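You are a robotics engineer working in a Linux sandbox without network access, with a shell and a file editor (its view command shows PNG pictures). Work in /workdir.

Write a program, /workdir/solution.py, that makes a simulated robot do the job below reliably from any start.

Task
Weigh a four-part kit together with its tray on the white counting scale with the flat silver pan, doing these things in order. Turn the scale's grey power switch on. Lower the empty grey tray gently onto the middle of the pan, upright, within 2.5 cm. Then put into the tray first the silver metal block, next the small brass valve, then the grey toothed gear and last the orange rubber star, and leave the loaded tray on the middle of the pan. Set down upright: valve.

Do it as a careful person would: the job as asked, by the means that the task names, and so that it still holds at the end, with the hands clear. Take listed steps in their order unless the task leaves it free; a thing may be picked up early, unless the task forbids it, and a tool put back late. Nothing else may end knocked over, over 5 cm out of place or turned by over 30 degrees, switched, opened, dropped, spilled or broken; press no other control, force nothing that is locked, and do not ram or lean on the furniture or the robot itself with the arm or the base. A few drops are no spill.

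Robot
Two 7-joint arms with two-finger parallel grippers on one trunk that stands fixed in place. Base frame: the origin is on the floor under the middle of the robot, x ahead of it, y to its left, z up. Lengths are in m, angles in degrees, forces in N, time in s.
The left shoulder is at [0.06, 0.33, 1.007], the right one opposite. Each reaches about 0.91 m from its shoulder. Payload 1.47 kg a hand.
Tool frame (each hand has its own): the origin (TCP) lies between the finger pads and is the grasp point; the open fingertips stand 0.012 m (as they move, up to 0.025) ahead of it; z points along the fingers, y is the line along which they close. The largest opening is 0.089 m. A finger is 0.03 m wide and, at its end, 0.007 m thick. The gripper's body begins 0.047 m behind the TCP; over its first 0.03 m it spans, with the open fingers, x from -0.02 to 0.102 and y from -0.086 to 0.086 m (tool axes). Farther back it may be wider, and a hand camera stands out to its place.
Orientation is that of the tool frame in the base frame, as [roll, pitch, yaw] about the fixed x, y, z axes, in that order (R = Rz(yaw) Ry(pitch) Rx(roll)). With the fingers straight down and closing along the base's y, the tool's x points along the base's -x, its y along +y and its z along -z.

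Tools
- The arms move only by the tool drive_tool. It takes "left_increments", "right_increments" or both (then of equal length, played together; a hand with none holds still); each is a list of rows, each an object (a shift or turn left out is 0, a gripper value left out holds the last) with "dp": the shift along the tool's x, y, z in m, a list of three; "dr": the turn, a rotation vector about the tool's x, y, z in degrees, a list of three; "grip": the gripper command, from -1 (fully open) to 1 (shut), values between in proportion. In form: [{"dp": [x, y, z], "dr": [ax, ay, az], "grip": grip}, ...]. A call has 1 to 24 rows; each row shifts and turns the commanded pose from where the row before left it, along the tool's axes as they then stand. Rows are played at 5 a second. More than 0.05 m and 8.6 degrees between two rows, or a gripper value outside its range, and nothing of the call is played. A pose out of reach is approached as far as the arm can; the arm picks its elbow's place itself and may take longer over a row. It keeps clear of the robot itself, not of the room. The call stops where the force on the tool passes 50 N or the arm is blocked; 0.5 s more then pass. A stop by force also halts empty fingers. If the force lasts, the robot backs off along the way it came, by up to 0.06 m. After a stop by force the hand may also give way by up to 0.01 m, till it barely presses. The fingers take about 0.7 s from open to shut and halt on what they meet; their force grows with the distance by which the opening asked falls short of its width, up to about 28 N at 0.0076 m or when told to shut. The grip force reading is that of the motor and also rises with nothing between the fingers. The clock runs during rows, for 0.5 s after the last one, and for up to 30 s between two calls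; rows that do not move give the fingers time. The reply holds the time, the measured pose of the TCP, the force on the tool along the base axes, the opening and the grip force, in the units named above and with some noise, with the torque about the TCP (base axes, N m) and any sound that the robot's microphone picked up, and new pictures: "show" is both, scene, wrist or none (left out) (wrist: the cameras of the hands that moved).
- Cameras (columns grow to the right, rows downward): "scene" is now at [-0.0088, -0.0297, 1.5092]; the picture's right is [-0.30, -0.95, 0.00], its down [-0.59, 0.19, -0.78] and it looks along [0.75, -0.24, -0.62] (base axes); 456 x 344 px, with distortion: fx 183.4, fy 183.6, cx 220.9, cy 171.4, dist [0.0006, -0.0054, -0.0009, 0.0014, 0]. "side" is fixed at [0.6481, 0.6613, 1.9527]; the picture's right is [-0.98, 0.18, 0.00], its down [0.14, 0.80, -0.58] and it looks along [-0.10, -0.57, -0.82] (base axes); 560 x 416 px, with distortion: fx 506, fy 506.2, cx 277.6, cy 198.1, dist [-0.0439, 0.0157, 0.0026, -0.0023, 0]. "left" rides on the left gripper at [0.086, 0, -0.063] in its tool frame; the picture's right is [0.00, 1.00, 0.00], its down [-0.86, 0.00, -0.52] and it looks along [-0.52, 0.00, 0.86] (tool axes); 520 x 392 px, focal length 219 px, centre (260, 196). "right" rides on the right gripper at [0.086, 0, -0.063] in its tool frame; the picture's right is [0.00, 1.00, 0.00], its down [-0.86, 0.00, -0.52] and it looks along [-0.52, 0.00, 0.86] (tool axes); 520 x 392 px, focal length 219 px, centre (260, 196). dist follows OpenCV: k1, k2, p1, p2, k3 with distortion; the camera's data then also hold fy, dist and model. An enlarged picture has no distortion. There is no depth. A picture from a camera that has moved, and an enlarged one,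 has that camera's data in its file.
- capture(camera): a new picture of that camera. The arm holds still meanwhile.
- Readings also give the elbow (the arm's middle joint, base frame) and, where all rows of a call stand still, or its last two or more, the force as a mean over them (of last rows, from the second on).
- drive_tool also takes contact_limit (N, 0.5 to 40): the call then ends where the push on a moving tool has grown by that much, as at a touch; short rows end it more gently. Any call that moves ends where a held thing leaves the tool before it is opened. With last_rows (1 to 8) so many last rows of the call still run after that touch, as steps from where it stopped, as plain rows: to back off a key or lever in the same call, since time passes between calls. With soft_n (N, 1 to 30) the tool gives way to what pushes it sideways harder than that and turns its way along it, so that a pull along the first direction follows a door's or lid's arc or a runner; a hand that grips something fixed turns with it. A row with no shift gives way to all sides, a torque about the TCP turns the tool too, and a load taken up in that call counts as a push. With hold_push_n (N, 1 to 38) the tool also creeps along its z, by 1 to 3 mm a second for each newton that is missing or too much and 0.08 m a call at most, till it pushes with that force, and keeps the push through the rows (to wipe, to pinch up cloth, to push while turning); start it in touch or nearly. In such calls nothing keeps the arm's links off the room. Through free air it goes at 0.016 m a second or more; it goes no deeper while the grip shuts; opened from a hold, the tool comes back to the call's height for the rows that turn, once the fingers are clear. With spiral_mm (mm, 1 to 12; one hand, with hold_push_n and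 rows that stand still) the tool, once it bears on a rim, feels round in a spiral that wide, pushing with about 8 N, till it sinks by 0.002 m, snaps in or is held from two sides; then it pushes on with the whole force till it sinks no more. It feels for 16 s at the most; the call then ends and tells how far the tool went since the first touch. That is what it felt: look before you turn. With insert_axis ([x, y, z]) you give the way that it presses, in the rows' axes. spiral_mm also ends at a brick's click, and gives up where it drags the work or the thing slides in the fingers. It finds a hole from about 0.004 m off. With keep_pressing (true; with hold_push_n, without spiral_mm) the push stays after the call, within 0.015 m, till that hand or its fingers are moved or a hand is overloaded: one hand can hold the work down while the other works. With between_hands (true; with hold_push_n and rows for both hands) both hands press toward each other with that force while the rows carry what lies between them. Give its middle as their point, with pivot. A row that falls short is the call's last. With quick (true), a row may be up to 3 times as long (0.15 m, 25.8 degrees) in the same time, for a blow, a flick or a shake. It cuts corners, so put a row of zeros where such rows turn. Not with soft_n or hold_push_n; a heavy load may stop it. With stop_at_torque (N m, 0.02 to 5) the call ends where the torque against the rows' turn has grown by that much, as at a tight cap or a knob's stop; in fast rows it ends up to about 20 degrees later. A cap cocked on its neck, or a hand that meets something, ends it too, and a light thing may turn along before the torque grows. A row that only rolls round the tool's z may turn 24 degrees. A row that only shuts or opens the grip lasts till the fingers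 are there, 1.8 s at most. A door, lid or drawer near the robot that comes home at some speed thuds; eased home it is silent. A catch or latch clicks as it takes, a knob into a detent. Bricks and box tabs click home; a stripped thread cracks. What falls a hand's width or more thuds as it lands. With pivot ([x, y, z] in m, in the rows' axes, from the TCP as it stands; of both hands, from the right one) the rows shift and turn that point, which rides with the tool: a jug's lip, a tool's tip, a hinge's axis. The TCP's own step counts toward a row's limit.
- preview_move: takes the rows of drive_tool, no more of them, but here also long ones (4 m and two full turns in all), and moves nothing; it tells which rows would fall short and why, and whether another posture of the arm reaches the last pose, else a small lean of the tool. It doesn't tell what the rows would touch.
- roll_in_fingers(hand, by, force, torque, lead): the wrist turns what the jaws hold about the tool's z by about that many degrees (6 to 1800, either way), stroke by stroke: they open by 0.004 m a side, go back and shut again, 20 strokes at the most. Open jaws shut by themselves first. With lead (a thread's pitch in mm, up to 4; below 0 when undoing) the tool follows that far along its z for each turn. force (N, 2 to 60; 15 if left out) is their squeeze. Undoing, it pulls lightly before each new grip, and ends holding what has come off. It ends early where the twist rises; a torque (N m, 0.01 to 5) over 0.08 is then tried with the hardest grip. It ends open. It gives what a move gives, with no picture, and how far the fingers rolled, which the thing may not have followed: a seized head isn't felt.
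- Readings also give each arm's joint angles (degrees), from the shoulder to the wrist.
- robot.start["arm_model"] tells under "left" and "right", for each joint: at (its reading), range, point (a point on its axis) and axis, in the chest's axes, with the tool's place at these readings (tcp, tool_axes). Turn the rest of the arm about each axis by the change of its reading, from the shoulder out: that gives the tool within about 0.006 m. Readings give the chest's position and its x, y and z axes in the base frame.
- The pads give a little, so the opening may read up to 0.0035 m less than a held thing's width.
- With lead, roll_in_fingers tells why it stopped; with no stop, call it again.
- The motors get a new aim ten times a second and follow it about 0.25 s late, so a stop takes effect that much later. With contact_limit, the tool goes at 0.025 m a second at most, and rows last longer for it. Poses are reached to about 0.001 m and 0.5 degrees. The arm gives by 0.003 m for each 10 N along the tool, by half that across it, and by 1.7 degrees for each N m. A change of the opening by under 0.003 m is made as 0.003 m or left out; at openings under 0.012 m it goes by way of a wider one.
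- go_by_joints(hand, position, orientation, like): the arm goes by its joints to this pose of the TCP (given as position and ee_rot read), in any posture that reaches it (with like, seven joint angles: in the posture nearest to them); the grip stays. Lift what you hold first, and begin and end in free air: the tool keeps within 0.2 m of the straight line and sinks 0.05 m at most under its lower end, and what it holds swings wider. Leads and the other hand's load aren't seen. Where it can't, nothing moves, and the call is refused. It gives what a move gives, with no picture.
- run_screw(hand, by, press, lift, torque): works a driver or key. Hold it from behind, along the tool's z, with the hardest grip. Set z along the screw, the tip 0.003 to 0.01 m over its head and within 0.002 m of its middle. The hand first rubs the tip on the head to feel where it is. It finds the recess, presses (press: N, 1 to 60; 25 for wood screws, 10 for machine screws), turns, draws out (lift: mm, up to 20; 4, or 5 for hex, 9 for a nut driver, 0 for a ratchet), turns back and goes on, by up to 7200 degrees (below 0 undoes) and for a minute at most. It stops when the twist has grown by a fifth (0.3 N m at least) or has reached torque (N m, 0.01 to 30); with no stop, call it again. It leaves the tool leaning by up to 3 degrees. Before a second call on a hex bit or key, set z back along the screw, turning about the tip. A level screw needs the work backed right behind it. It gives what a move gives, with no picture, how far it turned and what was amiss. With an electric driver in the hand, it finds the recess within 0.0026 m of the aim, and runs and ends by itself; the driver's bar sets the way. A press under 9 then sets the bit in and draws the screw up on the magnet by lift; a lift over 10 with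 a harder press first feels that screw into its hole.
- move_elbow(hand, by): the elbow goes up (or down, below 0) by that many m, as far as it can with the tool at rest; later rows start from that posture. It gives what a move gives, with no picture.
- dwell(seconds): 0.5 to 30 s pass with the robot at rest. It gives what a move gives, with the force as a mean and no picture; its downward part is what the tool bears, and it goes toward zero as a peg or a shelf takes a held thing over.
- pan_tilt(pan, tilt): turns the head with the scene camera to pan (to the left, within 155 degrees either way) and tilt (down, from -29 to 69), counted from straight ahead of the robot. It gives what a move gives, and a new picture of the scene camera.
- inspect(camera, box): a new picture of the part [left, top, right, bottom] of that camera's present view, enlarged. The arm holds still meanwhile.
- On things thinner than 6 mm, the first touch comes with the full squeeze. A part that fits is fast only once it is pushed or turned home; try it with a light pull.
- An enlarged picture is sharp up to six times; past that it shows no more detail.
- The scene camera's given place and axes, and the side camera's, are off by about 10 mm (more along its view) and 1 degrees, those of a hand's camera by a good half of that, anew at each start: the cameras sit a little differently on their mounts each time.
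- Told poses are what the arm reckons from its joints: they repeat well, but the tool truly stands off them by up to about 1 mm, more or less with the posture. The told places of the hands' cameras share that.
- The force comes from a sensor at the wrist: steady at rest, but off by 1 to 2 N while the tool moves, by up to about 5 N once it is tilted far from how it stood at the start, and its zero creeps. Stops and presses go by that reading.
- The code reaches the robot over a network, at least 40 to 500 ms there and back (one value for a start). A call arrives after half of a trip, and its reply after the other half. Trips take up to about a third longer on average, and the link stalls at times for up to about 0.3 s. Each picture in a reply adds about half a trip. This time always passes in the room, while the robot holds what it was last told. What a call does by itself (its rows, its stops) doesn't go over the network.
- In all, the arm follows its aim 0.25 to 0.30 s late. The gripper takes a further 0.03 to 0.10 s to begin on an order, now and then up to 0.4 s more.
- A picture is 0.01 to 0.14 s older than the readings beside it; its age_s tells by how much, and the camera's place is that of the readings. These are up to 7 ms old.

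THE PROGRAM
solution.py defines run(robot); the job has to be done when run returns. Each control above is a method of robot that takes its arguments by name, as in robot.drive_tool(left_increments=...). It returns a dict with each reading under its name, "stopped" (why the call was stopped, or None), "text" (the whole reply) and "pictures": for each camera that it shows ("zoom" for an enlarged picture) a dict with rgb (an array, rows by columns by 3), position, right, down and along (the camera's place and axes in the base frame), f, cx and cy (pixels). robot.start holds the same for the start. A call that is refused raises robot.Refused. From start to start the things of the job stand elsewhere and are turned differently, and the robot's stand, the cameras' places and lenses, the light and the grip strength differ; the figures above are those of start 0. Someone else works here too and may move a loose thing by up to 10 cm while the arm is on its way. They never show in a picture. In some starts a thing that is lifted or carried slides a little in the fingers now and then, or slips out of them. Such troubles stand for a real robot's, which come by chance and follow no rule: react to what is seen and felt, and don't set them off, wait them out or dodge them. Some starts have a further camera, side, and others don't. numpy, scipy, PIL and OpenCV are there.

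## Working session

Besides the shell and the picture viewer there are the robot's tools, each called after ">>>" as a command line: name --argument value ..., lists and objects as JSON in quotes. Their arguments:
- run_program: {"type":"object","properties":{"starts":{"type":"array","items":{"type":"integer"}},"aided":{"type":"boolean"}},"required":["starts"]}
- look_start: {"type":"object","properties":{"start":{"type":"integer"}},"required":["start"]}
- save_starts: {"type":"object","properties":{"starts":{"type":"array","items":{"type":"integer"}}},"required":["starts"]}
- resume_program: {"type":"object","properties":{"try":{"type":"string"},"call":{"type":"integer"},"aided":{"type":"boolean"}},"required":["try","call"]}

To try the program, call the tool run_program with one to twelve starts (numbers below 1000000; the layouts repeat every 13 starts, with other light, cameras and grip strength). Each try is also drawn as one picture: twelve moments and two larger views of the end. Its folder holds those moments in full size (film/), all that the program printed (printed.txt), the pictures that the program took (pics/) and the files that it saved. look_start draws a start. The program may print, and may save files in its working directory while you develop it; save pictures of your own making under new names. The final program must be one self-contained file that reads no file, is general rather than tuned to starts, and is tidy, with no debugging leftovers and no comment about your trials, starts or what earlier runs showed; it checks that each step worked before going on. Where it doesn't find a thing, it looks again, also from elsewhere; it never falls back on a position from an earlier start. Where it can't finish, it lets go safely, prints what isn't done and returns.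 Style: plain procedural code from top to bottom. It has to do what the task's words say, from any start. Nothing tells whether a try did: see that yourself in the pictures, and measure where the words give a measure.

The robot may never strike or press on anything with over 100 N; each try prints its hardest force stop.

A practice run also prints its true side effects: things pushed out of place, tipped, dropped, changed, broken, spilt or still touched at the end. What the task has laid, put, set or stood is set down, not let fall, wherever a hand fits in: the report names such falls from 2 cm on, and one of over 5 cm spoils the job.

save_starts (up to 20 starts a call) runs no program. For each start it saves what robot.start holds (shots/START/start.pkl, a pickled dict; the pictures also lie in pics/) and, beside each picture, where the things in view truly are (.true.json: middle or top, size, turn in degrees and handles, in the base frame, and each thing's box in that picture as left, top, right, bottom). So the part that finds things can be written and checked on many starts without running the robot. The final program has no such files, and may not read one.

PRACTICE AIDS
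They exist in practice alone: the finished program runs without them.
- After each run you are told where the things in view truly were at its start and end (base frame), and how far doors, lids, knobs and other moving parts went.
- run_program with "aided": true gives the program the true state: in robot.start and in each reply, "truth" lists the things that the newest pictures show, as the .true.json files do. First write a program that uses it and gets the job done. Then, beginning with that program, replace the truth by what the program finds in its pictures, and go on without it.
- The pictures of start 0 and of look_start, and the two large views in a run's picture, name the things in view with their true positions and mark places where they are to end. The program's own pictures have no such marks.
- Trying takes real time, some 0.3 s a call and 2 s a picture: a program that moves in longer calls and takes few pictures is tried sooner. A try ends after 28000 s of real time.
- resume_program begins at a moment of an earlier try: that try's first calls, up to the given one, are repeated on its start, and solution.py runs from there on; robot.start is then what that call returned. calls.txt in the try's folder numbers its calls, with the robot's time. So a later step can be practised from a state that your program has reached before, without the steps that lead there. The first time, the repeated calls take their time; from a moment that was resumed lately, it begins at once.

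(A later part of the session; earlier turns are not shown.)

>>> run_program --starts '[300,301,302,303,304,305,306,307,308,309,310,311]' --aided false

```text
start 300: the program ran to its end; ended at 608 s after 290 calls; force stops 0; side effects: none; picture: runs/039_start300/film.png
truly, at the start (base frame, m): counting scale power switch middle [0.576, 0.053, 0.843], turned to 0.0 degrees (shut 0.0, open 90.0); counting tray middle [0.811, -0.376, 0.82], turned -90.0 degrees; scale pan top [0.73, -0.05, 0.926], turned -90.0 degrees; valve block middle [0.753, 0.212, 0.822], turned 131.0 degrees; counting tray top [0.811, -0.376, 0.804], turned -90.0 degrees; poppet valve middle [0.52, -0.055, 0.82], turned -162.0 degrees; hardened pump gear middle [0.601, 0.375, 0.809], turned 7.0 degrees; coupling spider middle [0.528, 0.295, 0.807], turned -154.0 degrees; poppet stem middle [0.52, -0.055, 0.854], slid to -0.0 (shut 0.0, open 0.008); counting scale sample button middle [0.579, -0.105, 0.84], slid to -0.0 (shut 0.0, open 0.004); counting scale tare button middle [0.579, -0.045, 0.84], slid to -0.0 (shut 0.0, open 0.004)
truly, at the end (base frame, m): counting scale power switch middle [0.576, 0.054, 0.843], turned to 90.0 degrees (shut 0.0, open 90.0); counting tray middle [0.731, -0.051, 0.945], turned 0.0 degrees; scale pan top [0.73, -0.05, 0.925], turned -90.0 degrees; valve block middle [0.755, -0.087, 0.952], turned 165.0 degrees; counting tray top [0.731, -0.051, 0.929], turned 0.0 degrees; poppet valve middle [0.766, -0.007, 0.949], turned 173.0 degrees; hardened pump gear middle [0.703, -0.018, 0.938], turned -18.0 degrees; coupling spider middle [0.685, -0.091, 0.936], turned 166.0 degrees
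truly, parts that move: counting scale power switch turns from 0 (shut) to 90 (open) degrees: 0 at the start, 0 to 90 on the way, 90 at the end; poppet stem slides from 0 (shut) to 8 (open) mm: -0 at the start, -0 to -0 on the way, -0 at the end; counting scale sample button slides from 0 (shut) to 4 (open) mm: -0 at the start, -0 to -0 on the way, -0 at the end; counting scale tare button slides from 0 (shut) to 4 (open) mm: -0 at the start, -0 to -0 on the way, -0 at the end; scale pan slides from 0 (shut) to 5 (open) mm: -0 at the start, -0 to 0.5 on the way, 0.5 at the end; length gauge power switch turns from 0 (shut) to 90 (open) degrees: 0 at the start, 0 to 0 on the way, 0 at the end; length gauge probe slides from 0 (shut) to 80 (open) mm: 0 at the start, 0 to 0 on the way, 0 at the end; coils drawer slides from 0 (shut) to 359 (open) mm: 0 at the start, 0 to 0 on the way, 0 at the end
the block slipped out
Done: the scale is on and the loaded tray is on the middle of its pan.

start 301: the program ran to its end; ended at 779 s after 383 calls; force stops 0; side effects: none; picture: runs/039_start301/film.png
truly, at the start (base frame, m): counting scale power switch middle [0.426, -0.147, 0.843], turned to 0.0 degrees (shut 0.0, open 90.0); counting tray middle [0.486, -0.548, 0.82], turned -90.0 degrees; scale pan top [0.58, -0.25, 0.926], turned -90.0 degrees; valve block middle [0.374, -0.051, 0.822], turned 60.0 degrees; counting tray top [0.486, -0.548, 0.804], turned -90.0 degrees; poppet valve middle [0.436, 0.21, 0.82], turned 98.0 degrees; hardened pump gear middle [0.39, 0.329, 0.809], turned 89.0 degrees; coupling spider middle [0.631, -0.051, 0.807], turned -54.0 degrees; counting scale sample button middle [0.429, -0.305, 0.84], slid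 to -0.0 (shut 0.0, open 0.004); scale pan middle [0.58, -0.25, 0.921], slid to -0.0 (shut 0.0, open 0.005); counting scale tare button middle [0.429, -0.245, 0.84], slid to -0.0 (shut 0.0, open 0.004); poppet stem middle [0.436, 0.21, 0.854], slid to -0.0 (shut 0.0, open 0.008)
truly, at the end (base frame, m): counting scale power switch middle [0.426, -0.146, 0.843], turned to 90.0 degrees (shut 0.0, open 90.0); counting tray middle [0.579, -0.249, 0.945], turned 0.0 degrees; scale pan top [0.58, -0.25, 0.925], turned -90.0 degrees; valve block middle [0.608, -0.288, 0.952], turned -179.0 degrees; counting tray top [0.579, -0.249, 0.929], turned 0.0 degrees; poppet valve middle [0.624, -0.205, 0.949], turned 115.0 degrees; hardened pump gear middle [0.553, -0.217, 0.938], turned 12.0 degrees; coupling spider middle [0.54, -0.297, 0.936], turned -123.0 degrees
truly, parts that move: counting scale power switch turns from 0 (shut) to 90 (open) degrees: 0 at the start, 0 to 90 on the way, 90 at the end; counting scale sample button slides from 0 (shut) to 4 (open) mm: -0 at the start, -0 to -0 on the way, -0 at the end; scale pan slides from 0 (shut) to 5 (open) mm: -0 at the start, -0 to 0.6 on the way, 0.5 at the end; counting scale tare button slides from 0 (shut) to 4 (open) mm: -0 at the start, -0 to -0 on the way, -0 at the end; poppet stem slides from 0 (shut) to 8 (open) mm: -0 at the start, -0 to -0 on the way, -0 at the end; air decay tester sealing pad slides from 0 (shut) to 80 (open) mm: 0 at the start, 0 to 0 on the way, 0 at the end; length gauge power switch turns from 0 (shut) to 90 (open) degrees: 0 at the start, 0 to 0 on the way, 0 at the end; length gauge probe slides from 0 (shut) to 80 (open) mm: 0 at the start, 0 to 0 on the way, 0 at the end
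the block could not be gripped where it was
the gear slipped out
the star could not be gripped where it was
Done: the scale is on and the loaded tray is on the middle of its pan.

start 302: the program ran to its end; ended at 539 s after 277 calls; force stops 0; side effects: none; picture: runs/039_start302/film.png
truly, at the start (base frame, m): counting scale power switch middle [0.444, -0.37, 0.843], turned to 0.0 degrees (shut 0.0, open 90.0); counting tray middle [0.142, -0.675, 0.82], turned -135.0 degrees; scale pan top [0.481, -0.552, 0.926], turned -135.0 degrees; valve block middle [0.63, -0.2, 0.822], turned -169.0 degrees; counting tray top [0.142, -0.675, 0.804], turned -135.0 degrees; poppet valve middle [0.566, -0.274, 0.82], turned 47.0 degrees; hardened pump gear middle [0.704, -0.099, 0.809], turned 13.0 degrees; coupling spider middle [0.651, -0.418, 0.807], turned -61.0 degrees; scale pan middle [0.481, -0.552, 0.921], slid to -0.0 (shut 0.0, open 0.005); counting scale sample button middle [0.335, -0.483, 0.84], slid to -0.0 (shut 0.0, open 0.004); counting scale tare button middle [0.377, -0.441, 0.84], slid to -0.0 (shut 0.0, open 0.004); poppet stem middle [0.566, -0.274, 0.854], slid to -0.0 (shut 0.0, open 0.008)
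truly, at the end (base frame, m): counting scale power switch middle [0.445, -0.369, 0.843], turned to 90.0 degrees (shut 0.0, open 90.0); counting tray middle [0.482, -0.553, 0.945], turned -45.0 degrees; scale pan top [0.481, -0.552, 0.925], turned -135.0 degrees; valve block middle [0.473, -0.602, 0.952], turned 135.0 degrees; counting tray top [0.482, -0.553, 0.929], turned -45.0 degrees; poppet valve middle [0.548, -0.549, 0.949], turned -21.0 degrees; hardened pump gear middle [0.485, -0.51, 0.938], turned 27.0 degrees; coupling spider middle [0.423, -0.556, 0.936], turned -134.0 degrees; poppet stem middle [0.548, -0.549, 0.983], slid to -0.0 (shut 0.0, open 0.008)
truly, parts that move: counting scale power switch turns from 0 (shut) to 90 (open) degrees: 0 at the start, 0 to 90 on the way, 90 at the end; scale pan slides from 0 (shut) to 5 (open) mm: -0 at the start, -0 to 0.5 on the way, 0.5 at the end; counting scale sample button slides from 0 (shut) to 4 (open) mm: -0 at the start, -0 to -0 on the way, -0 at the end; counting scale tare button slides from 0 (shut) to 4 (open) mm: -0 at the start, -0 to -0 on the way, -0 at the end; poppet stem slides from 0 (shut) to 8 (open) mm: -0 at the start, -0 to -0 on the way, -0 at the end; length gauge power switch turns from 0 (shut) to 90 (open) degrees: 0 at the start, 0 to 0 on the way, 0 at the end; length gauge probe slides from 0 (shut) to 80 (open) mm: 0 at the start, 0 to 0 on the way, 0 at the end; coils drawer slides from 0 (shut) to 359 (open) mm: 0 at the start, 0 to 0 on the way, 0 at the end
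the valve could not be gripped where it was
Done: the scale is on and the loaded tray is on the middle of its pan.

start 303: the program ran to its end; ended at 741 s after 323 calls; force stops 0; side effects: none; picture: runs/039_start303/film.png
truly, at the start (base frame, m): counting scale power switch middle [0.476, 0.053, 0.843], turned to 0.0 degrees (shut 0.0, open 90.0); counting tray middle [0.502, -0.303, 0.82], turned -90.0 degrees; scale pan top [0.63, -0.05, 0.926], turned -90.0 degrees; valve block middle [0.712, 0.172, 0.822], turned -100.0 degrees; counting tray top [0.502, -0.303, 0.804], turned -90.0 degrees; poppet valve middle [0.66, 0.285, 0.82], turned 120.0 degrees; hardened pump gear middle [0.481, 0.576, 0.809], turned -101.0 degrees; coupling spider middle [0.612, 0.165, 0.807], turned -47.0 degrees; counting scale sample button middle [0.479, -0.105, 0.84], slid to -0.0 (shut 0.0, open 0.004); counting scale tare button middle [0.479, -0.045, 0.84], slid to -0.0 (shut 0.0, open 0.004); scale pan middle [0.63, -0.05, 0.921], slid to -0.0 (shut 0.0, open 0.005)
truly, at the end (base frame, m): counting scale power switch middle [0.476, 0.054, 0.843], turned to 90.0 degrees (shut 0.0, open 90.0); counting tray middle [0.63, -0.051, 0.945], turned 0.0 degrees; scale pan top [0.63, -0.05, 0.925], turned -90.0 degrees; valve block middle [0.659, -0.091, 0.952], turned 0.0 degrees; counting tray top [0.63, -0.051, 0.929], turned 0.0 degrees; poppet valve middle [0.67, -0.004, 0.949], turned -175.0 degrees; hardened pump gear middle [0.604, -0.019, 0.938], turned -139.0 degrees; coupling spider middle [0.59, -0.094, 0.936], turned 5.0 degrees; length gauge probe middle [0.65, -0.77, 1.099], slid to 0.0 (shut 0.0, open 0.08); air decay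 tester sealing pad middle [0.67, 0.61, 1.06], slid to 0.0 (shut 0.0, open 0.08)
truly, parts that move: counting scale power switch turns from 0 (shut) to 90 (open) degrees: 0 at the start, 0 to 90 on the way, 90 at the end; counting scale sample button slides from 0 (shut) to 4 (open) mm: -0 at the start, -0 to -0 on the way, -0 at the end; counting scale tare button slides from 0 (shut) to 4 (open) mm: -0 at the start, -0 to -0 on the way, -0 at the end; scale pan slides from 0 (shut) to 5 (open) mm: -0 at the start, -0 to 0.6 on the way, 0.5 at the end; air decay tester sealing pad slides from 0 (shut) to 80 (open) mm: 0 at the start, 0 to 0 on the way, 0 at the end; length gauge power switch turns from 0 (shut) to 90 (open) degrees: 0 at the start, 0 to 0 on the way, 0 at the end; length gauge probe slides from 0 (shut) to 80 (open) mm: 0 at the start, 0 to 0 on the way, 0 at the end; coils drawer slides from 0 (shut) to 359 (open) mm: 0 at the start, 0 to 0 on the way, 0 at the end
the valve could not be gripped where it was
Done: the scale is on and the loaded tray is on the middle of its pan.

start 304: the program ran to its end; ended at 582 s after 283 calls; force stops 0; side effects: none; picture: runs/039_start304/film.png
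truly, at the start (base frame, m): counting scale power switch middle [0.526, 0.053, 0.843], turned to 0.0 degrees (shut 0.0, open 90.0); counting tray middle [0.742, -0.388, 0.82], turned -90.0 degrees; scale pan top [0.68, -0.05, 0.926], turned -90.0 degrees; valve block middle [0.524, 0.148, 0.822], turned -127.0 degrees; counting tray top [0.742, -0.388, 0.804], turned -90.0 degrees; poppet valve middle [0.61, 0.165, 0.82], turned -53.0 degrees; hardened pump gear middle [0.465, 0.355, 0.809], turned -14.0 degrees; coupling spider middle [0.719, 0.21, 0.807], turned -109.0 degrees; counting scale sample button middle [0.529, -0.105, 0.84], slid to -0.0 (shut 0.0, open 0.004); poppet stem middle [0.61, 0.165, 0.854], slid to -0.0 (shut 0.0, open 0.008); counting scale tare button middle [0.529, -0.045, 0.84], slid to -0.0 (shut 0.0, open 0.004)
truly, at the end (base frame, m): counting scale power switch middle [0.526, 0.054, 0.843], turned to 90.0 degrees (shut 0.0, open 90.0); counting tray middle [0.678, -0.051, 0.945], turned 0.0 degrees; scale pan top [0.68, -0.05, 0.925], turned -90.0 degrees; valve block middle [0.714, -0.083, 0.952], turned -89.0 degrees; counting tray top [0.678, -0.051, 0.929], turned 0.0 degrees; poppet valve middle [0.724, -0.003, 0.949], turned -5.0 degrees; hardened pump gear middle [0.649, -0.015, 0.938], turned -10.0 degrees; coupling spider middle [0.647, -0.095, 0.936], turned -129.0 degrees; length gauge probe middle [0.7, -0.77, 1.099], slid to 0.0 (shut 0.0, open 0.08)
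truly, parts that move: counting scale power switch turns from 0 (shut) to 90 (open) degrees: 0 at the start, 0 to 90 on the way, 90 at the end; counting scale sample button slides from 0 (shut) to 4 (open) mm: -0 at the start, -0 to -0 on the way, -0 at the end; poppet stem slides from 0 (shut) to 8 (open) mm: -0 at the start, -0 to -0 on the way, -0 at the end; counting scale tare button slides from 0 (shut) to 4 (open) mm: -0 at the start, -0 to -0 on the way, -0 at the end; scale pan slides from 0 (shut) to 5 (open) mm: -0 at the start, -0 to 0.6 on the way, 0.5 at the end; length gauge power switch turns from 0 (shut) to 90 (open) degrees: 0 at the start, 0 to 0 on the way, 0 at the end; length gauge probe slides from 0 (shut) to 80 (open) mm: 0 at the start, 0 to 0 on the way, 0 at the end; coils drawer slides from 0 (shut) to 359 (open) mm: 0 at the start, 0 to 0 on the way, 0 at the end
the tray could not be gripped where it was
Done: the scale is on and the loaded tray is on the middle of its pan.

start 305: the program ran to its end; ended at 557 s after 279 calls; force stops 0; side effects: none; picture: runs/039_start305/film.png
truly, at the start (base frame, m): counting scale power switch middle [0.444, -0.37, 0.843], turned to 0.0 degrees (shut 0.0, open 90.0); counting tray middle [0.324, -0.807, 0.82], turned -135.0 degrees; scale pan top [0.481, -0.552, 0.926], turned -135.0 degrees; valve block middle [0.779, -0.246, 0.822], turned -71.0 degrees; counting tray top [0.324, -0.807, 0.804], turned -135.0 degrees; poppet valve middle [0.553, -0.266, 0.82], turned -14.0 degrees; hardened pump gear middle [0.619, -0.108, 0.809], turned 138.0 degrees; coupling spider middle [0.672, -0.409, 0.807], turned -101.0 degrees; counting scale tare button middle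 [0.377, -0.441, 0.84], slid to -0.0 (shut 0.0, open 0.004); counting scale sample button middle [0.335, -0.484, 0.84], slid to -0.0 (shut 0.0, open 0.004); scale pan middle [0.481, -0.552, 0.921], slid to -0.0 (shut 0.0, open 0.005); poppet stem middle [0.553, -0.266, 0.854], slid to -0.0 (shut 0.0, open 0.008)
truly, at the end (base frame, m): counting scale power switch middle [0.445, -0.369, 0.843], turned to 90.0 degrees (shut 0.0, open 90.0); counting tray middle [0.482, -0.552, 0.945], turned -45.0 degrees; scale pan top [0.481, -0.552, 0.925], turned -135.0 degrees; valve block middle [0.485, -0.6, 0.952], turned -135.0 degrees; counting tray top [0.482, -0.552, 0.929], turned -45.0 degrees; poppet valve middle [0.548, -0.55, 0.949], turned -8.0 degrees; hardened pump gear middle [0.488, -0.512, 0.938], turned -154.0 degrees; coupling spider middle [0.423, -0.556, 0.936], turned -79.0 degrees; poppet stem middle [0.548, -0.55, 0.983], slid to -0.0 (shut 0.0, open 0.008)
truly, parts that move: counting scale power switch turns from 0 (shut) to 90 (open) degrees: 0 at the start, 0 to 90 on the way, 90 at the end; counting scale tare button slides from 0 (shut) to 4 (open) mm: -0 at the start, -0 to -0 on the way, -0 at the end; counting scale sample button slides from 0 (shut) to 4 (open) mm: -0 at the start, -0 to -0 on the way, -0 at the end; scale pan slides from 0 (shut) to 5 (open) mm: -0 at the start, -0 to 0.5 on the way, 0.5 at the end; poppet stem slides from 0 (shut) to 8 (open) mm: -0 at the start, -0 to -0 on the way, -0 at the end; length gauge power switch turns from 0 (shut) to 90 (open) degrees: 0 at the start, 0 to 0 on the way, 0 at the end; length gauge probe slides from 0 (shut) to 80 (open) mm: 0 at the start, 0 to 0 on the way, 0 at the end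; coils drawer slides from 0 (shut) to 359 (open) mm: 0 at the start, 0 to 0 on the way, 0 at the end
the gear slipped out
Done: the scale is on and the loaded tray is on the middle of its pan.

start 306: the program ran to its end; ended at 726 s after 376 calls; force stops 0; side effects: none; picture: runs/039_start306/film.png
truly, at the start (base frame, m): counting scale power switch middle [0.326, -0.147, 0.843], turned to 0.0 degrees (shut 0.0, open 90.0); counting tray middle [0.381, -0.561, 0.82], turned -90.0 degrees; scale pan top [0.48, -0.25, 0.926], turned -90.0 degrees; valve block middle [0.55, 0.173, 0.822], turned -140.0 degrees; counting tray top [0.381, -0.561, 0.804], turned -90.0 degrees; poppet valve middle [0.31, -0.21, 0.82], turned 45.0 degrees; hardened pump gear middle [0.376, -0.057, 0.809], turned -48.0 degrees; coupling spider middle [0.371, 0.14, 0.807], turned -131.0 degrees; scale pan middle [0.48, -0.25, 0.921], slid to -0.0 (shut 0.0, open 0.005); poppet stem middle [0.31, -0.21, 0.854], slid to -0.0 (shut 0.0, open 0.008); counting scale tare button middle [0.329, -0.245, 0.84], slid to -0.0 (shut 0.0, open 0.004); silencer middle [0.61, 0.011, 0.827], turned 90.0 degrees; counting scale sample button middle [0.329, -0.305, 0.84], slid to -0.0 (shut 0.0, open 0.004); coils drawer middle [0.433, -0.05, 0.659], slid to 0.0 (shut 0.0, open 0.359)
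truly, at the end (base frame, m): counting scale power switch middle [0.326, -0.146, 0.843], turned to 90.0 degrees (shut 0.0, open 90.0); counting tray middle [0.48, -0.251, 0.945], turned 0.0 degrees; scale pan top [0.48, -0.25, 0.925], turned -90.0 degrees; valve block middle [0.508, -0.29, 0.952], turned -180.0 degrees; counting tray top [0.48, -0.251, 0.929], turned 0.0 degrees; poppet valve middle [0.523, -0.202, 0.949], turned -168.0 degrees; hardened pump gear middle [0.449, -0.219, 0.938], turned -147.0 degrees; coupling spider middle [0.44, -0.294, 0.936], turned -149.0 degrees; length gauge probe middle [0.5, -0.97, 1.099], slid to 0.0 (shut 0.0, open 0.08); air decay tester sealing pad middle [0.52, 0.41, 1.06], slid to 0.0 (shut 0.0, open 0.08)
truly, parts that move: counting scale power switch turns from 0 (shut) to 90 (open) degrees: 0 at the start, 0 to 90 on the way, 90 at the end; scale pan slides from 0 (shut) to 5 (open) mm: -0 at the start, -0 to 0.5 on the way, 0.5 at the end; poppet stem slides from 0 (shut) to 8 (open) mm: -0 at the start, -0 to -0 on the way, -0 at the end; counting scale tare button slides from 0 (shut) to 4 (open) mm: -0 at the start, -0 to -0 on the way, -0 at the end; counting scale sample button slides from 0 (shut) to 4 (open) mm: -0 at the start, -0 to -0 on the way, -0 at the end; coils drawer slides from 0 (shut) to 359 (open) mm: 0 at the start, 0 to 0 on the way, 0 at the end; air decay tester sealing pad slides from 0 (shut) to 80 (open) mm: 0 at the start, 0 to 0 on the way, 0 at the end; air decay tester test button slides from 0 (shut) to 4 (open) mm: -0 at the start, -0 to -0 on the way, -0 at the end
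the valve could not be gripped where it was
the valve could not be gripped where it was
Done: the scale is on and the loaded tray is on the middle of its pan.

start 307: the program ran to its end; ended at 590 s after 267 calls; force stops 0; side effects: none; picture: runs/039_start307/film.png
truly, at the start (base frame, m): counting scale power switch middle [0.476, 0.053, 0.843], turned to 0.0 degrees (shut 0.0, open 90.0); counting tray middle [0.646, -0.292, 0.82], turned -90.0 degrees; scale pan top [0.63, -0.05, 0.926], turned -90.0 degrees; valve block middle [0.482, 0.473, 0.822], turned -146.0 degrees; counting tray top [0.646, -0.292, 0.804], turned -90.0 degrees; poppet valve middle [0.542, 0.143, 0.82], turned 70.0 degrees; hardened pump gear middle [0.655, 0.262, 0.809], turned -170.0 degrees; coupling spider middle [0.565, 0.294, 0.807], turned 165.0 degrees; counting scale sample button middle [0.479, -0.105, 0.84], slid to -0.0 (shut 0.0, open 0.004); counting scale tare button middle [0.479, -0.045, 0.84], slid to -0.0 (shut 0.0, open 0.004); scale pan middle [0.63, -0.05, 0.921], slid to -0.0 (shut 0.0, open 0.005); poppet stem middle [0.542, 0.143, 0.854], slid to -0.0 (shut 0.0, open 0.008)
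truly, at the end (base frame, m): counting scale power switch middle [0.476, 0.054, 0.843], turned to 90.0 degrees (shut 0.0, open 90.0); counting tray middle [0.63, -0.05, 0.945], turned 0.0 degrees; scale pan top [0.63, -0.05, 0.925], turned -90.0 degrees; valve block middle [0.658, -0.091, 0.952], turned -180.0 degrees; counting tray top [0.63, -0.05, 0.929], turned 0.0 degrees; poppet valve middle [0.673, -0.006, 0.949], turned 157.0 degrees; hardened pump gear middle [0.603, -0.019, 0.938], turned -178.0 degrees; coupling spider middle [0.589, -0.097, 0.936], turned 177.0 degrees; length gauge probe middle [0.65, -0.77, 1.099], slid to 0.0 (shut 0.0, open 0.08); air decay tester sealing pad middle [0.67, 0.61, 1.06], slid to 0.0 (shut 0.0, open 0.08)
truly, parts that move: counting scale power switch turns from 0 (shut) to 90 (open) degrees: 0 at the start, 0 to 90 on the way, 90 at the end; counting scale sample button slides from 0 (shut) to 4 (open) mm: -0 at the start, -0 to -0 on the way, -0 at the end; counting scale tare button slides from 0 (shut) to 4 (open) mm: -0 at the start, -0 to -0 on the way, -0 at the end; scale pan slides from 0 (shut) to 5 (open) mm: -0 at the start, -0 to 0.5 on the way, 0.5 at the end; poppet stem slides from 0 (shut) to 8 (open) mm: -0 at the start, -0 to -0 on the way, -0 at the end; air decay tester sealing pad slides from 0 (shut) to 80 (open) mm: 0 at the start, 0 to 0 on the way, 0 at the end; length gauge power switch turns from 0 (shut) to 90 (open) degrees: 0 at the start, 0 to 0 on the way, 0 at the end; length gauge probe slides from 0 (shut) to 80 (open) mm: 0 at the start, 0 to 0 on the way, 0 at the end
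Done: the scale is on and the loaded tray is on the middle of its pan.

start 308: the program ran to its end; ended at 563 s after 258 calls; force stops 0; side effects: none; picture: runs/039_start308/film.png
truly, at the start (base frame, m): counting scale power switch middle [0.476, 0.003, 0.843], turned to 0.0 degrees (shut 0.0, open 90.0); counting tray middle [0.72, -0.428, 0.82], turned -90.0 degrees; scale pan top [0.63, -0.1, 0.926], turned -90.0 degrees; valve block middle [0.576, 0.255, 0.822], turned -27.0 degrees; counting tray top [0.72, -0.428, 0.804], turned -90.0 degrees; poppet valve middle [0.412, 0.336, 0.82], turned -46.0 degrees; hardened pump gear middle [0.614, 0.127, 0.809], turned -157.0 degrees; coupling spider middle [0.665, 0.285, 0.807], turned -81.0 degrees; counting scale sample button middle [0.479, -0.155, 0.84], slid to -0.0 (shut 0.0, open 0.004); counting scale tare button middle [0.479, -0.095, 0.84], slid to -0.0 (shut 0.0, open 0.004); scale pan middle [0.63, -0.1, 0.921], slid to -0.0 (shut 0.0, open 0.005); poppet stem middle [0.412, 0.336, 0.854], slid to -0.0 (shut 0.0, open 0.008)
truly, at the end (base frame, m): counting scale power switch middle [0.476, 0.004, 0.843], turned to 89.9 degrees (shut 0.0, open 90.0); counting tray middle [0.631, -0.101, 0.945], turned 0.0 degrees; scale pan top [0.63, -0.1, 0.925], turned -90.0 degrees; valve block middle [0.67, -0.134, 0.952], turned -90.0 degrees; counting tray top [0.631, -0.101, 0.929], turned 0.0 degrees; poppet valve middle [0.679, -0.054, 0.949], turned -79.0 degrees; hardened pump gear middle [0.61, -0.072, 0.938], turned -113.0 degrees; coupling spider middle [0.598, -0.148, 0.936], turned -129.0 degrees; length gauge probe middle [0.65, -0.82, 1.099], slid to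 0.0 (shut 0.0, open 0.08); air decay tester sealing pad middle [0.67, 0.56, 1.06], slid to 0.0 (shut 0.0, open 0.08)
truly, parts that move: counting scale power switch turns from 0 (shut) to 90 (open) degrees: 0 at the start, 0 to 90 on the way, 89.9 at the end; counting scale sample button slides from 0 (shut) to 4 (open) mm: -0 at the start, -0 to -0 on the way, -0 at the end; counting scale tare button slides from 0 (shut) to 4 (open) mm: -0 at the start, -0 to -0 on the way, -0 at the end; scale pan slides from 0 (shut) to 5 (open) mm: -0 at the start, -0 to 0.5 on the way, 0.5 at the end; poppet stem slides from 0 (shut) to 8 (open) mm: -0 at the start, -0 to -0 on the way, -0 at the end; air decay tester sealing pad slides from 0 (shut) to 80 (open) mm: 0 at the start, 0 to 0 on the way, 0 at the end; length gauge power switch turns from 0 (shut) to 90 (open) degrees: 0 at the start, 0 to 0 on the way, 0 at the end; length gauge probe slides from 0 (shut) to 80 (open) mm: 0 at the start, 0 to 0 on the way, 0 at the end
Done: the scale is on and the loaded tray is on the middle of its pan.

start 309: the program ran to its end; ended at 574 s after 295 calls; force stops 0; side effects: none; picture: runs/039_start309/film.png
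truly, at the start (base frame, m): counting scale power switch middle [0.476, 0.003, 0.843], turned to 0.0 degrees (shut 0.0, open 90.0); counting tray middle [0.593, -0.342, 0.82], turned -90.0 degrees; scale pan top [0.63, -0.1, 0.926], turned -90.0 degrees; valve block middle [0.508, 0.327, 0.822], turned -143.0 degrees; counting tray top [0.593, -0.342, 0.804], turned -90.0 degrees; poppet valve middle [0.628, 0.102, 0.82], turned 87.0 degrees; hardened pump gear middle [0.412, 0.26, 0.809], turned 90.0 degrees; coupling spider middle [0.468, 0.157, 0.807], turned -9.0 degrees; counting scale sample button middle [0.479, -0.155, 0.84], slid to -0.0 (shut 0.0, open 0.004); poppet stem middle [0.628, 0.102, 0.854], slid to -0.0 (shut 0.0, open 0.008); counting scale tare button middle [0.479, -0.095, 0.84], slid to -0.0 (shut 0.0, open 0.004); scale pan middle [0.63, -0.1, 0.921], slid to -0.0 (shut 0.0, open 0.005)
truly, at the end (base frame, m): counting scale power switch middle [0.476, 0.004, 0.843], turned to 90.0 degrees (shut 0.0, open 90.0); counting tray middle [0.63, -0.1, 0.945], turned 0.0 degrees; scale pan top [0.63, -0.1, 0.925], turned -90.0 degrees; valve block middle [0.656, -0.139, 0.952], turned -179.0 degrees; counting tray top [0.63, -0.1, 0.929], turned 0.0 degrees; poppet valve middle [0.667, -0.051, 0.949], turned 166.0 degrees; hardened pump gear middle [0.601, -0.067, 0.938], turned 63.0 degrees; coupling spider middle [0.586, -0.143, 0.936], turned -129.0 degrees; length gauge probe middle [0.65, -0.82, 1.099], slid to 0.0 (shut 0.0, open 0.08); air decay tester sealing pad middle [0.67, 0.56, 1.06], slid to 0.0 (shut 0.0, open 0.08)
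truly, parts that move: counting scale power switch turns from 0 (shut) to 90 (open) degrees: 0 at the start, 0 to 90 on the way, 90 at the end; counting scale sample button slides from 0 (shut) to 4 (open) mm: -0 at the start, -0 to -0 on the way, -0 at the end; poppet stem slides from 0 (shut) to 8 (open) mm: -0 at the start, -0 to -0 on the way, -0 at the end; counting scale tare button slides from 0 (shut) to 4 (open) mm: -0 at the start, -0 to -0 on the way, -0 at the end; scale pan slides from 0 (shut) to 5 (open) mm: -0 at the start, -0 to 0.5 on the way, 0.5 at the end; air decay tester sealing pad slides from 0 (shut) to 80 (open) mm: 0 at the start, 0 to 0 on the way, 0 at the end; length gauge power switch turns from 0 (shut) to 90 (open) degrees: 0 at the start, 0 to 0 on the way, 0 at the end; length gauge probe slides from 0 (shut) to 80 (open) mm: 0 at the start, 0 to 0 on the way, 0 at the end
the star could not be gripped where it was
Done: the scale is on and the loaded tray is on the middle of its pan.

start 310: the program ran to its end; ended at 543 s after 285 calls; force stops 0; side effects: none; picture: runs/039_start310/film.png
truly, at the start (base frame, m): counting scale power switch middle [0.444, -0.37, 0.843], turned to 0.0 degrees (shut 0.0, open 90.0); counting tray middle [0.381, -0.791, 0.82], turned -135.0 degrees; scale pan top [0.481, -0.552, 0.926], turned -135.0 degrees; valve block middle [0.682, -0.144, 0.822], turned -115.0 degrees; counting tray top [0.381, -0.791, 0.804], turned -135.0 degrees; poppet valve middle [0.503, -0.313, 0.82], turned 58.0 degrees; hardened pump gear middle [0.784, -0.019, 0.809], turned 135.0 degrees; coupling spider middle [0.626, -0.352, 0.807], turned 96.0 degrees; scale pan middle [0.481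, -0.552, 0.921], slid to -0.0 (shut 0.0, open 0.005); counting scale sample button middle [0.335, -0.484, 0.84], slid to -0.0 (shut 0.0, open 0.004); counting scale tare button middle [0.377, -0.441, 0.84], slid to -0.0 (shut 0.0, open 0.004); poppet stem middle [0.503, -0.313, 0.854], slid to -0.0 (shut 0.0, open 0.008)
truly, at the end (base frame, m): counting scale power switch middle [0.445, -0.369, 0.843], turned to 90.0 degrees (shut 0.0, open 90.0); counting tray middle [0.482, -0.552, 0.945], turned -45.0 degrees; scale pan top [0.481, -0.552, 0.925], turned -135.0 degrees; valve block middle [0.474, -0.601, 0.952], turned 135.0 degrees; counting tray top [0.482, -0.552, 0.929], turned -45.0 degrees; poppet valve middle [0.548, -0.55, 0.949], turned -60.0 degrees; hardened pump gear middle [0.485, -0.51, 0.938], turned 77.0 degrees; coupling spider middle [0.423, -0.555, 0.936], turned 116.0 degrees; poppet stem middle [0.548, -0.55, 0.983], slid to -0.0 (shut 0.0, open 0.008)
truly, parts that move: counting scale power switch turns from 0 (shut) to 90 (open) degrees: 0 at the start, 0 to 90 on the way, 90 at the end; scale pan slides from 0 (shut) to 5 (open) mm: -0 at the start, -0 to 0.6 on the way, 0.5 at the end; counting scale sample button slides from 0 (shut) to 4 (open) mm: -0 at the start, -0 to -0 on the way, -0 at the end; counting scale tare button slides from 0 (shut) to 4 (open) mm: -0 at the start, -0 to -0 on the way, -0 at the end; poppet stem slides from 0 (shut) to 8 (open) mm: -0 at the start, -0 to -0 on the way, -0 at the end; length gauge power switch turns from 0 (shut) to 90 (open) degrees: 0 at the start, 0 to 0 on the way, 0 at the end; length gauge probe slides from 0 (shut) to 80 (open) mm: 0 at the start, 0 to 0 on the way, 0 at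 the end; coils drawer slides from 0 (shut) to 359 (open) mm: 0 at the start, 0 to 0 on the way, 0 at the end
Done: the scale is on and the loaded tray is on the middle of its pan.

start 311: the program ran to its end; ended at 657 s after 351 calls; force stops 0; side effects: none; picture: runs/039_start311/film.png
truly, at the start (base frame, m): counting scale power switch middle [0.526, 0.053, 0.843], turned to 0.0 degrees (shut 0.0, open 90.0); counting tray middle [0.718, -0.36, 0.82], turned -90.0 degrees; scale pan top [0.68, -0.05, 0.926], turned -90.0 degrees; valve block middle [0.55, 0.181, 0.822], turned 13.0 degrees; counting tray top [0.718, -0.36, 0.804], turned -90.0 degrees; poppet valve middle [0.723, 0.269, 0.82], turned -69.0 degrees; hardened pump gear middle [0.549, 0.438, 0.809], turned -171.0 degrees; coupling spider middle [0.799, 0.153, 0.807], turned 1.0 degrees; counting scale sample button middle [0.529, -0.105, 0.84], slid to -0.0 (shut 0.0, open 0.004); counting scale tare button middle [0.529, -0.045, 0.84], slid to -0.0 (shut 0.0, open 0.004); scale pan middle [0.68, -0.05, 0.921], slid to -0.0 (shut 0.0, open 0.005)
truly, at the end (base frame, m): counting scale power switch middle [0.526, 0.054, 0.843], turned to 90.0 degrees (shut 0.0, open 90.0); counting tray middle [0.68, -0.051, 0.945], turned 0.0 degrees; scale pan top [0.68, -0.05, 0.925], turned -90.0 degrees; valve block middle [0.707, -0.078, 0.952], turned 75.0 degrees; counting tray top [0.68, -0.051, 0.929], turned 0.0 degrees; poppet valve middle [0.719, -0.002, 0.949], turned -78.0 degrees; hardened pump gear middle [0.652, -0.019, 0.938], turned -174.0 degrees; coupling spider middle [0.64, -0.094, 0.936], turned 66.0 degrees; length gauge probe middle [0.7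, -0.77, 1.099], slid to 0.0 (shut 0.0, open 0.08)
truly, parts that move: counting scale power switch turns from 0 (shut) to 90 (open) degrees: 0 at the start, 0 to 90 on the way, 90 at the end; counting scale sample button slides from 0 (shut) to 4 (open) mm: -0 at the start, -0 to -0 on the way, -0 at the end; counting scale tare button slides from 0 (shut) to 4 (open) mm: -0 at the start, -0 to -0 on the way, -0 at the end; scale pan slides from 0 (shut) to 5 (open) mm: -0 at the start, -0 to 0.5 on the way, 0.5 at the end; air decay tester sealing pad slides from 0 (shut) to 80 (open) mm: 0 at the start, 0 to 0 on the way, 0 at the end; length gauge power switch turns from 0 (shut) to 90 (open) degrees: 0 at the start, 0 to 0 on the way, 0 at the end; length gauge probe slides from 0 (shut) to 80 (open) mm: 0 at the start, 0 to 0 on the way, 0 at the end; poppet stem slides from 0 (shut) to 8 (open) mm: -0 at the start, -0 to -0 on the way, -0 at the end
the block goes back: its way or its goal has changed
the gear could not be gripped where it was
Done: the scale is on and the loaded tray is on the middle of its pan.
```

View /workdir/runs/039_start301/film.png

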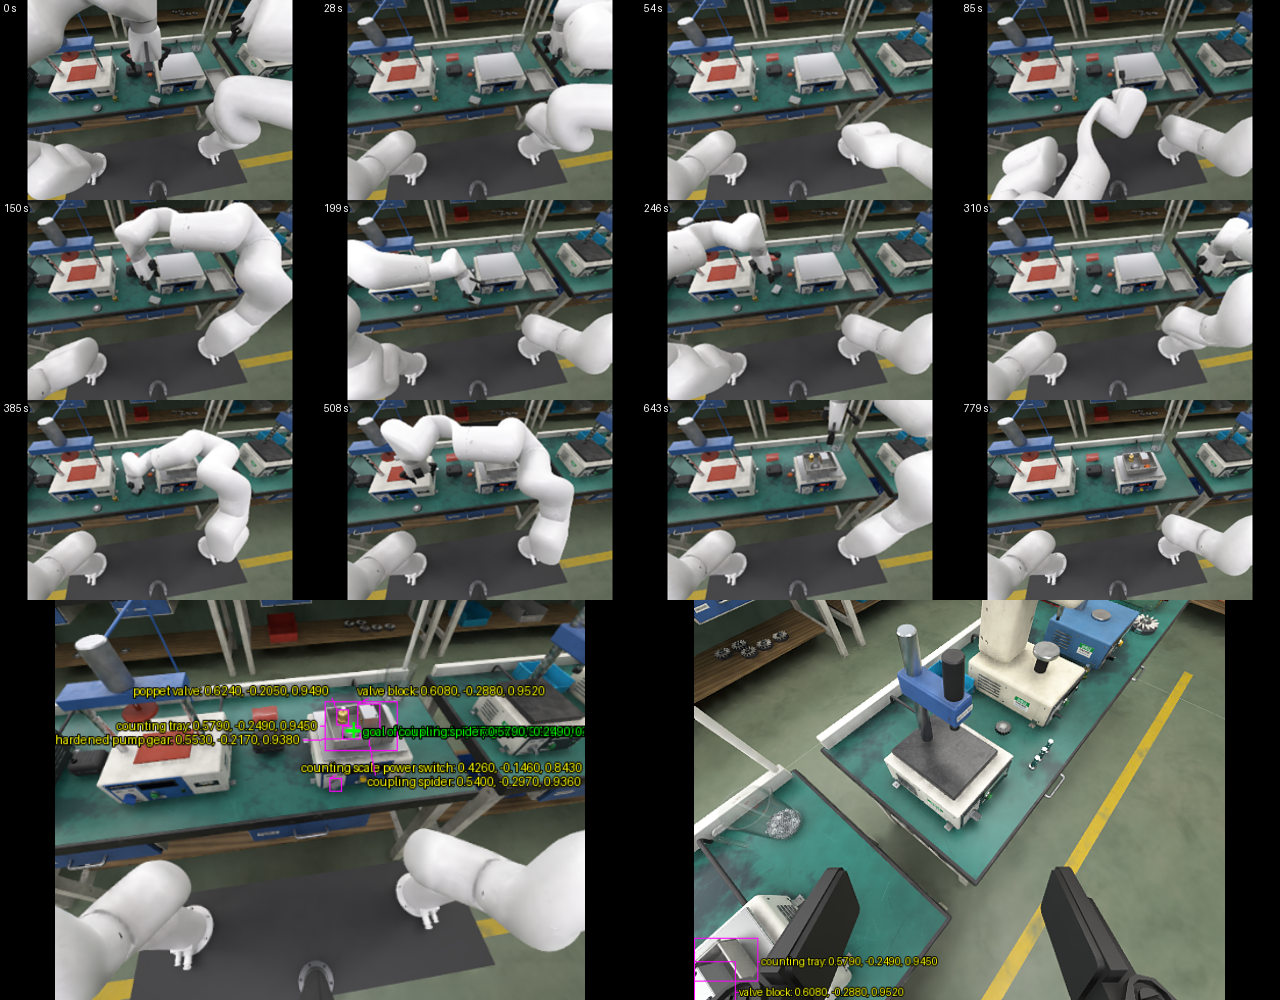

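```bash
cd /workdir && ls runs/039_start306 && ls runs/039_start306/pics | head -5 && ls runs/039_start306/pics | wc -l && sed -n 1,12p runs/039_start306/calls.txt | cut -c1-220 && cat runs/039_start306/printed.txt
```

```text
calls.txt
film
film.png
pics
printed.txt
solution.py
000_left.json
000_left.png
000_right.json
000_right.png
000_scene.json
116
1 7.8 s drive_tool
2 11.6 s drive_tool
3 12.6 s move_elbow
4 12.7 s preview_move
5 17.8 s drive_tool
6 20.0 s drive_tool
7 20.2 s capture
8 21.4 s move_elbow
9 21.6 s preview_move
10 26.3 s drive_tool
11 26.4 s capture
12 27.8 s move_elbow
the valve could not be gripped where it was
the valve could not be gripped where it was
Done: the scale is on and the loaded tray is on the middle of its pan.
```

```bash
cd /workdir && ls runs/039_start306/pics | grep png | tr '\n' ' ' && cat > sheet.py <<'E'
import sys,glob,cv2,numpy as np,json,os
run=sys.argv[1]; a,b=int(sys.argv[2]),int(sys.argv[3]); cols=int(sys.argv[4]) if len(sys.argv)>4 else 6
fs=[f for f in sorted(glob.glob(f'runs/{run}/pics/*.png')) if a<=int(os.path.basename(f)[:3])<=b]
w=1560//cols; h=w*392//520
ims=[]
for f in fs:
    im=cv2.resize(cv2.imread(f),(w,h),interpolation=cv2.INTER_AREA)
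    cv2.putText(im,os.path.basename(f)[:-4],(3,14),0,0.5,(0,255,255),1); ims.append(im)
while len(ims)%cols: ims.append(np.zeros((h,w,3),np.uint8))
cv2.imwrite('/tmp/sheet.png',np.vstack([np.hstack(ims[i:i+cols]) for i in range(0,len(ims),cols)]))
E
python3 sheet.py 039_start306 11 60 8
```

```text
000_left.png 000_right.png 000_scene.png 000_side.png 009_right.png 014_right.png 018_right.png 025_right.png 030_right.png 040_left.png 046_left.png 051_left.png 056_left.png 061_left.png 082_left.png 086_left.png 101_right.png 107_right.png 113_right.png 124_left.png 128_left.png 142_right.png 146_right.png 152_right.png 165_left.png 182_left.png 186_left.png 192_left.png 229_right.png 236_right.png 240_right.png 256_right.png 260_right.png 265_right.png 274_right.png 277_right.png 283_right.png 294_right.png 298_right.png 304_right.png 311_right.png 314_right.png 319_right.png 330_right.png 334_right.png 340_right.png 348_right.png 351_right.png 357_right.png 368_right.png 372_right.png 378_right.png 385_right.png 388_right.png 394_right.png 405_right.png 409_right.png 414_right.png 
```

View /tmp/sheet.png

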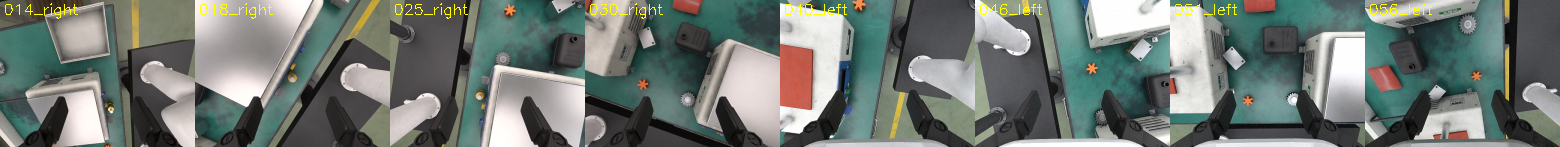

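```bash
cd /workdir && python3 sheet.py 039_start306 61 265 5
```

```text
(no output)
```

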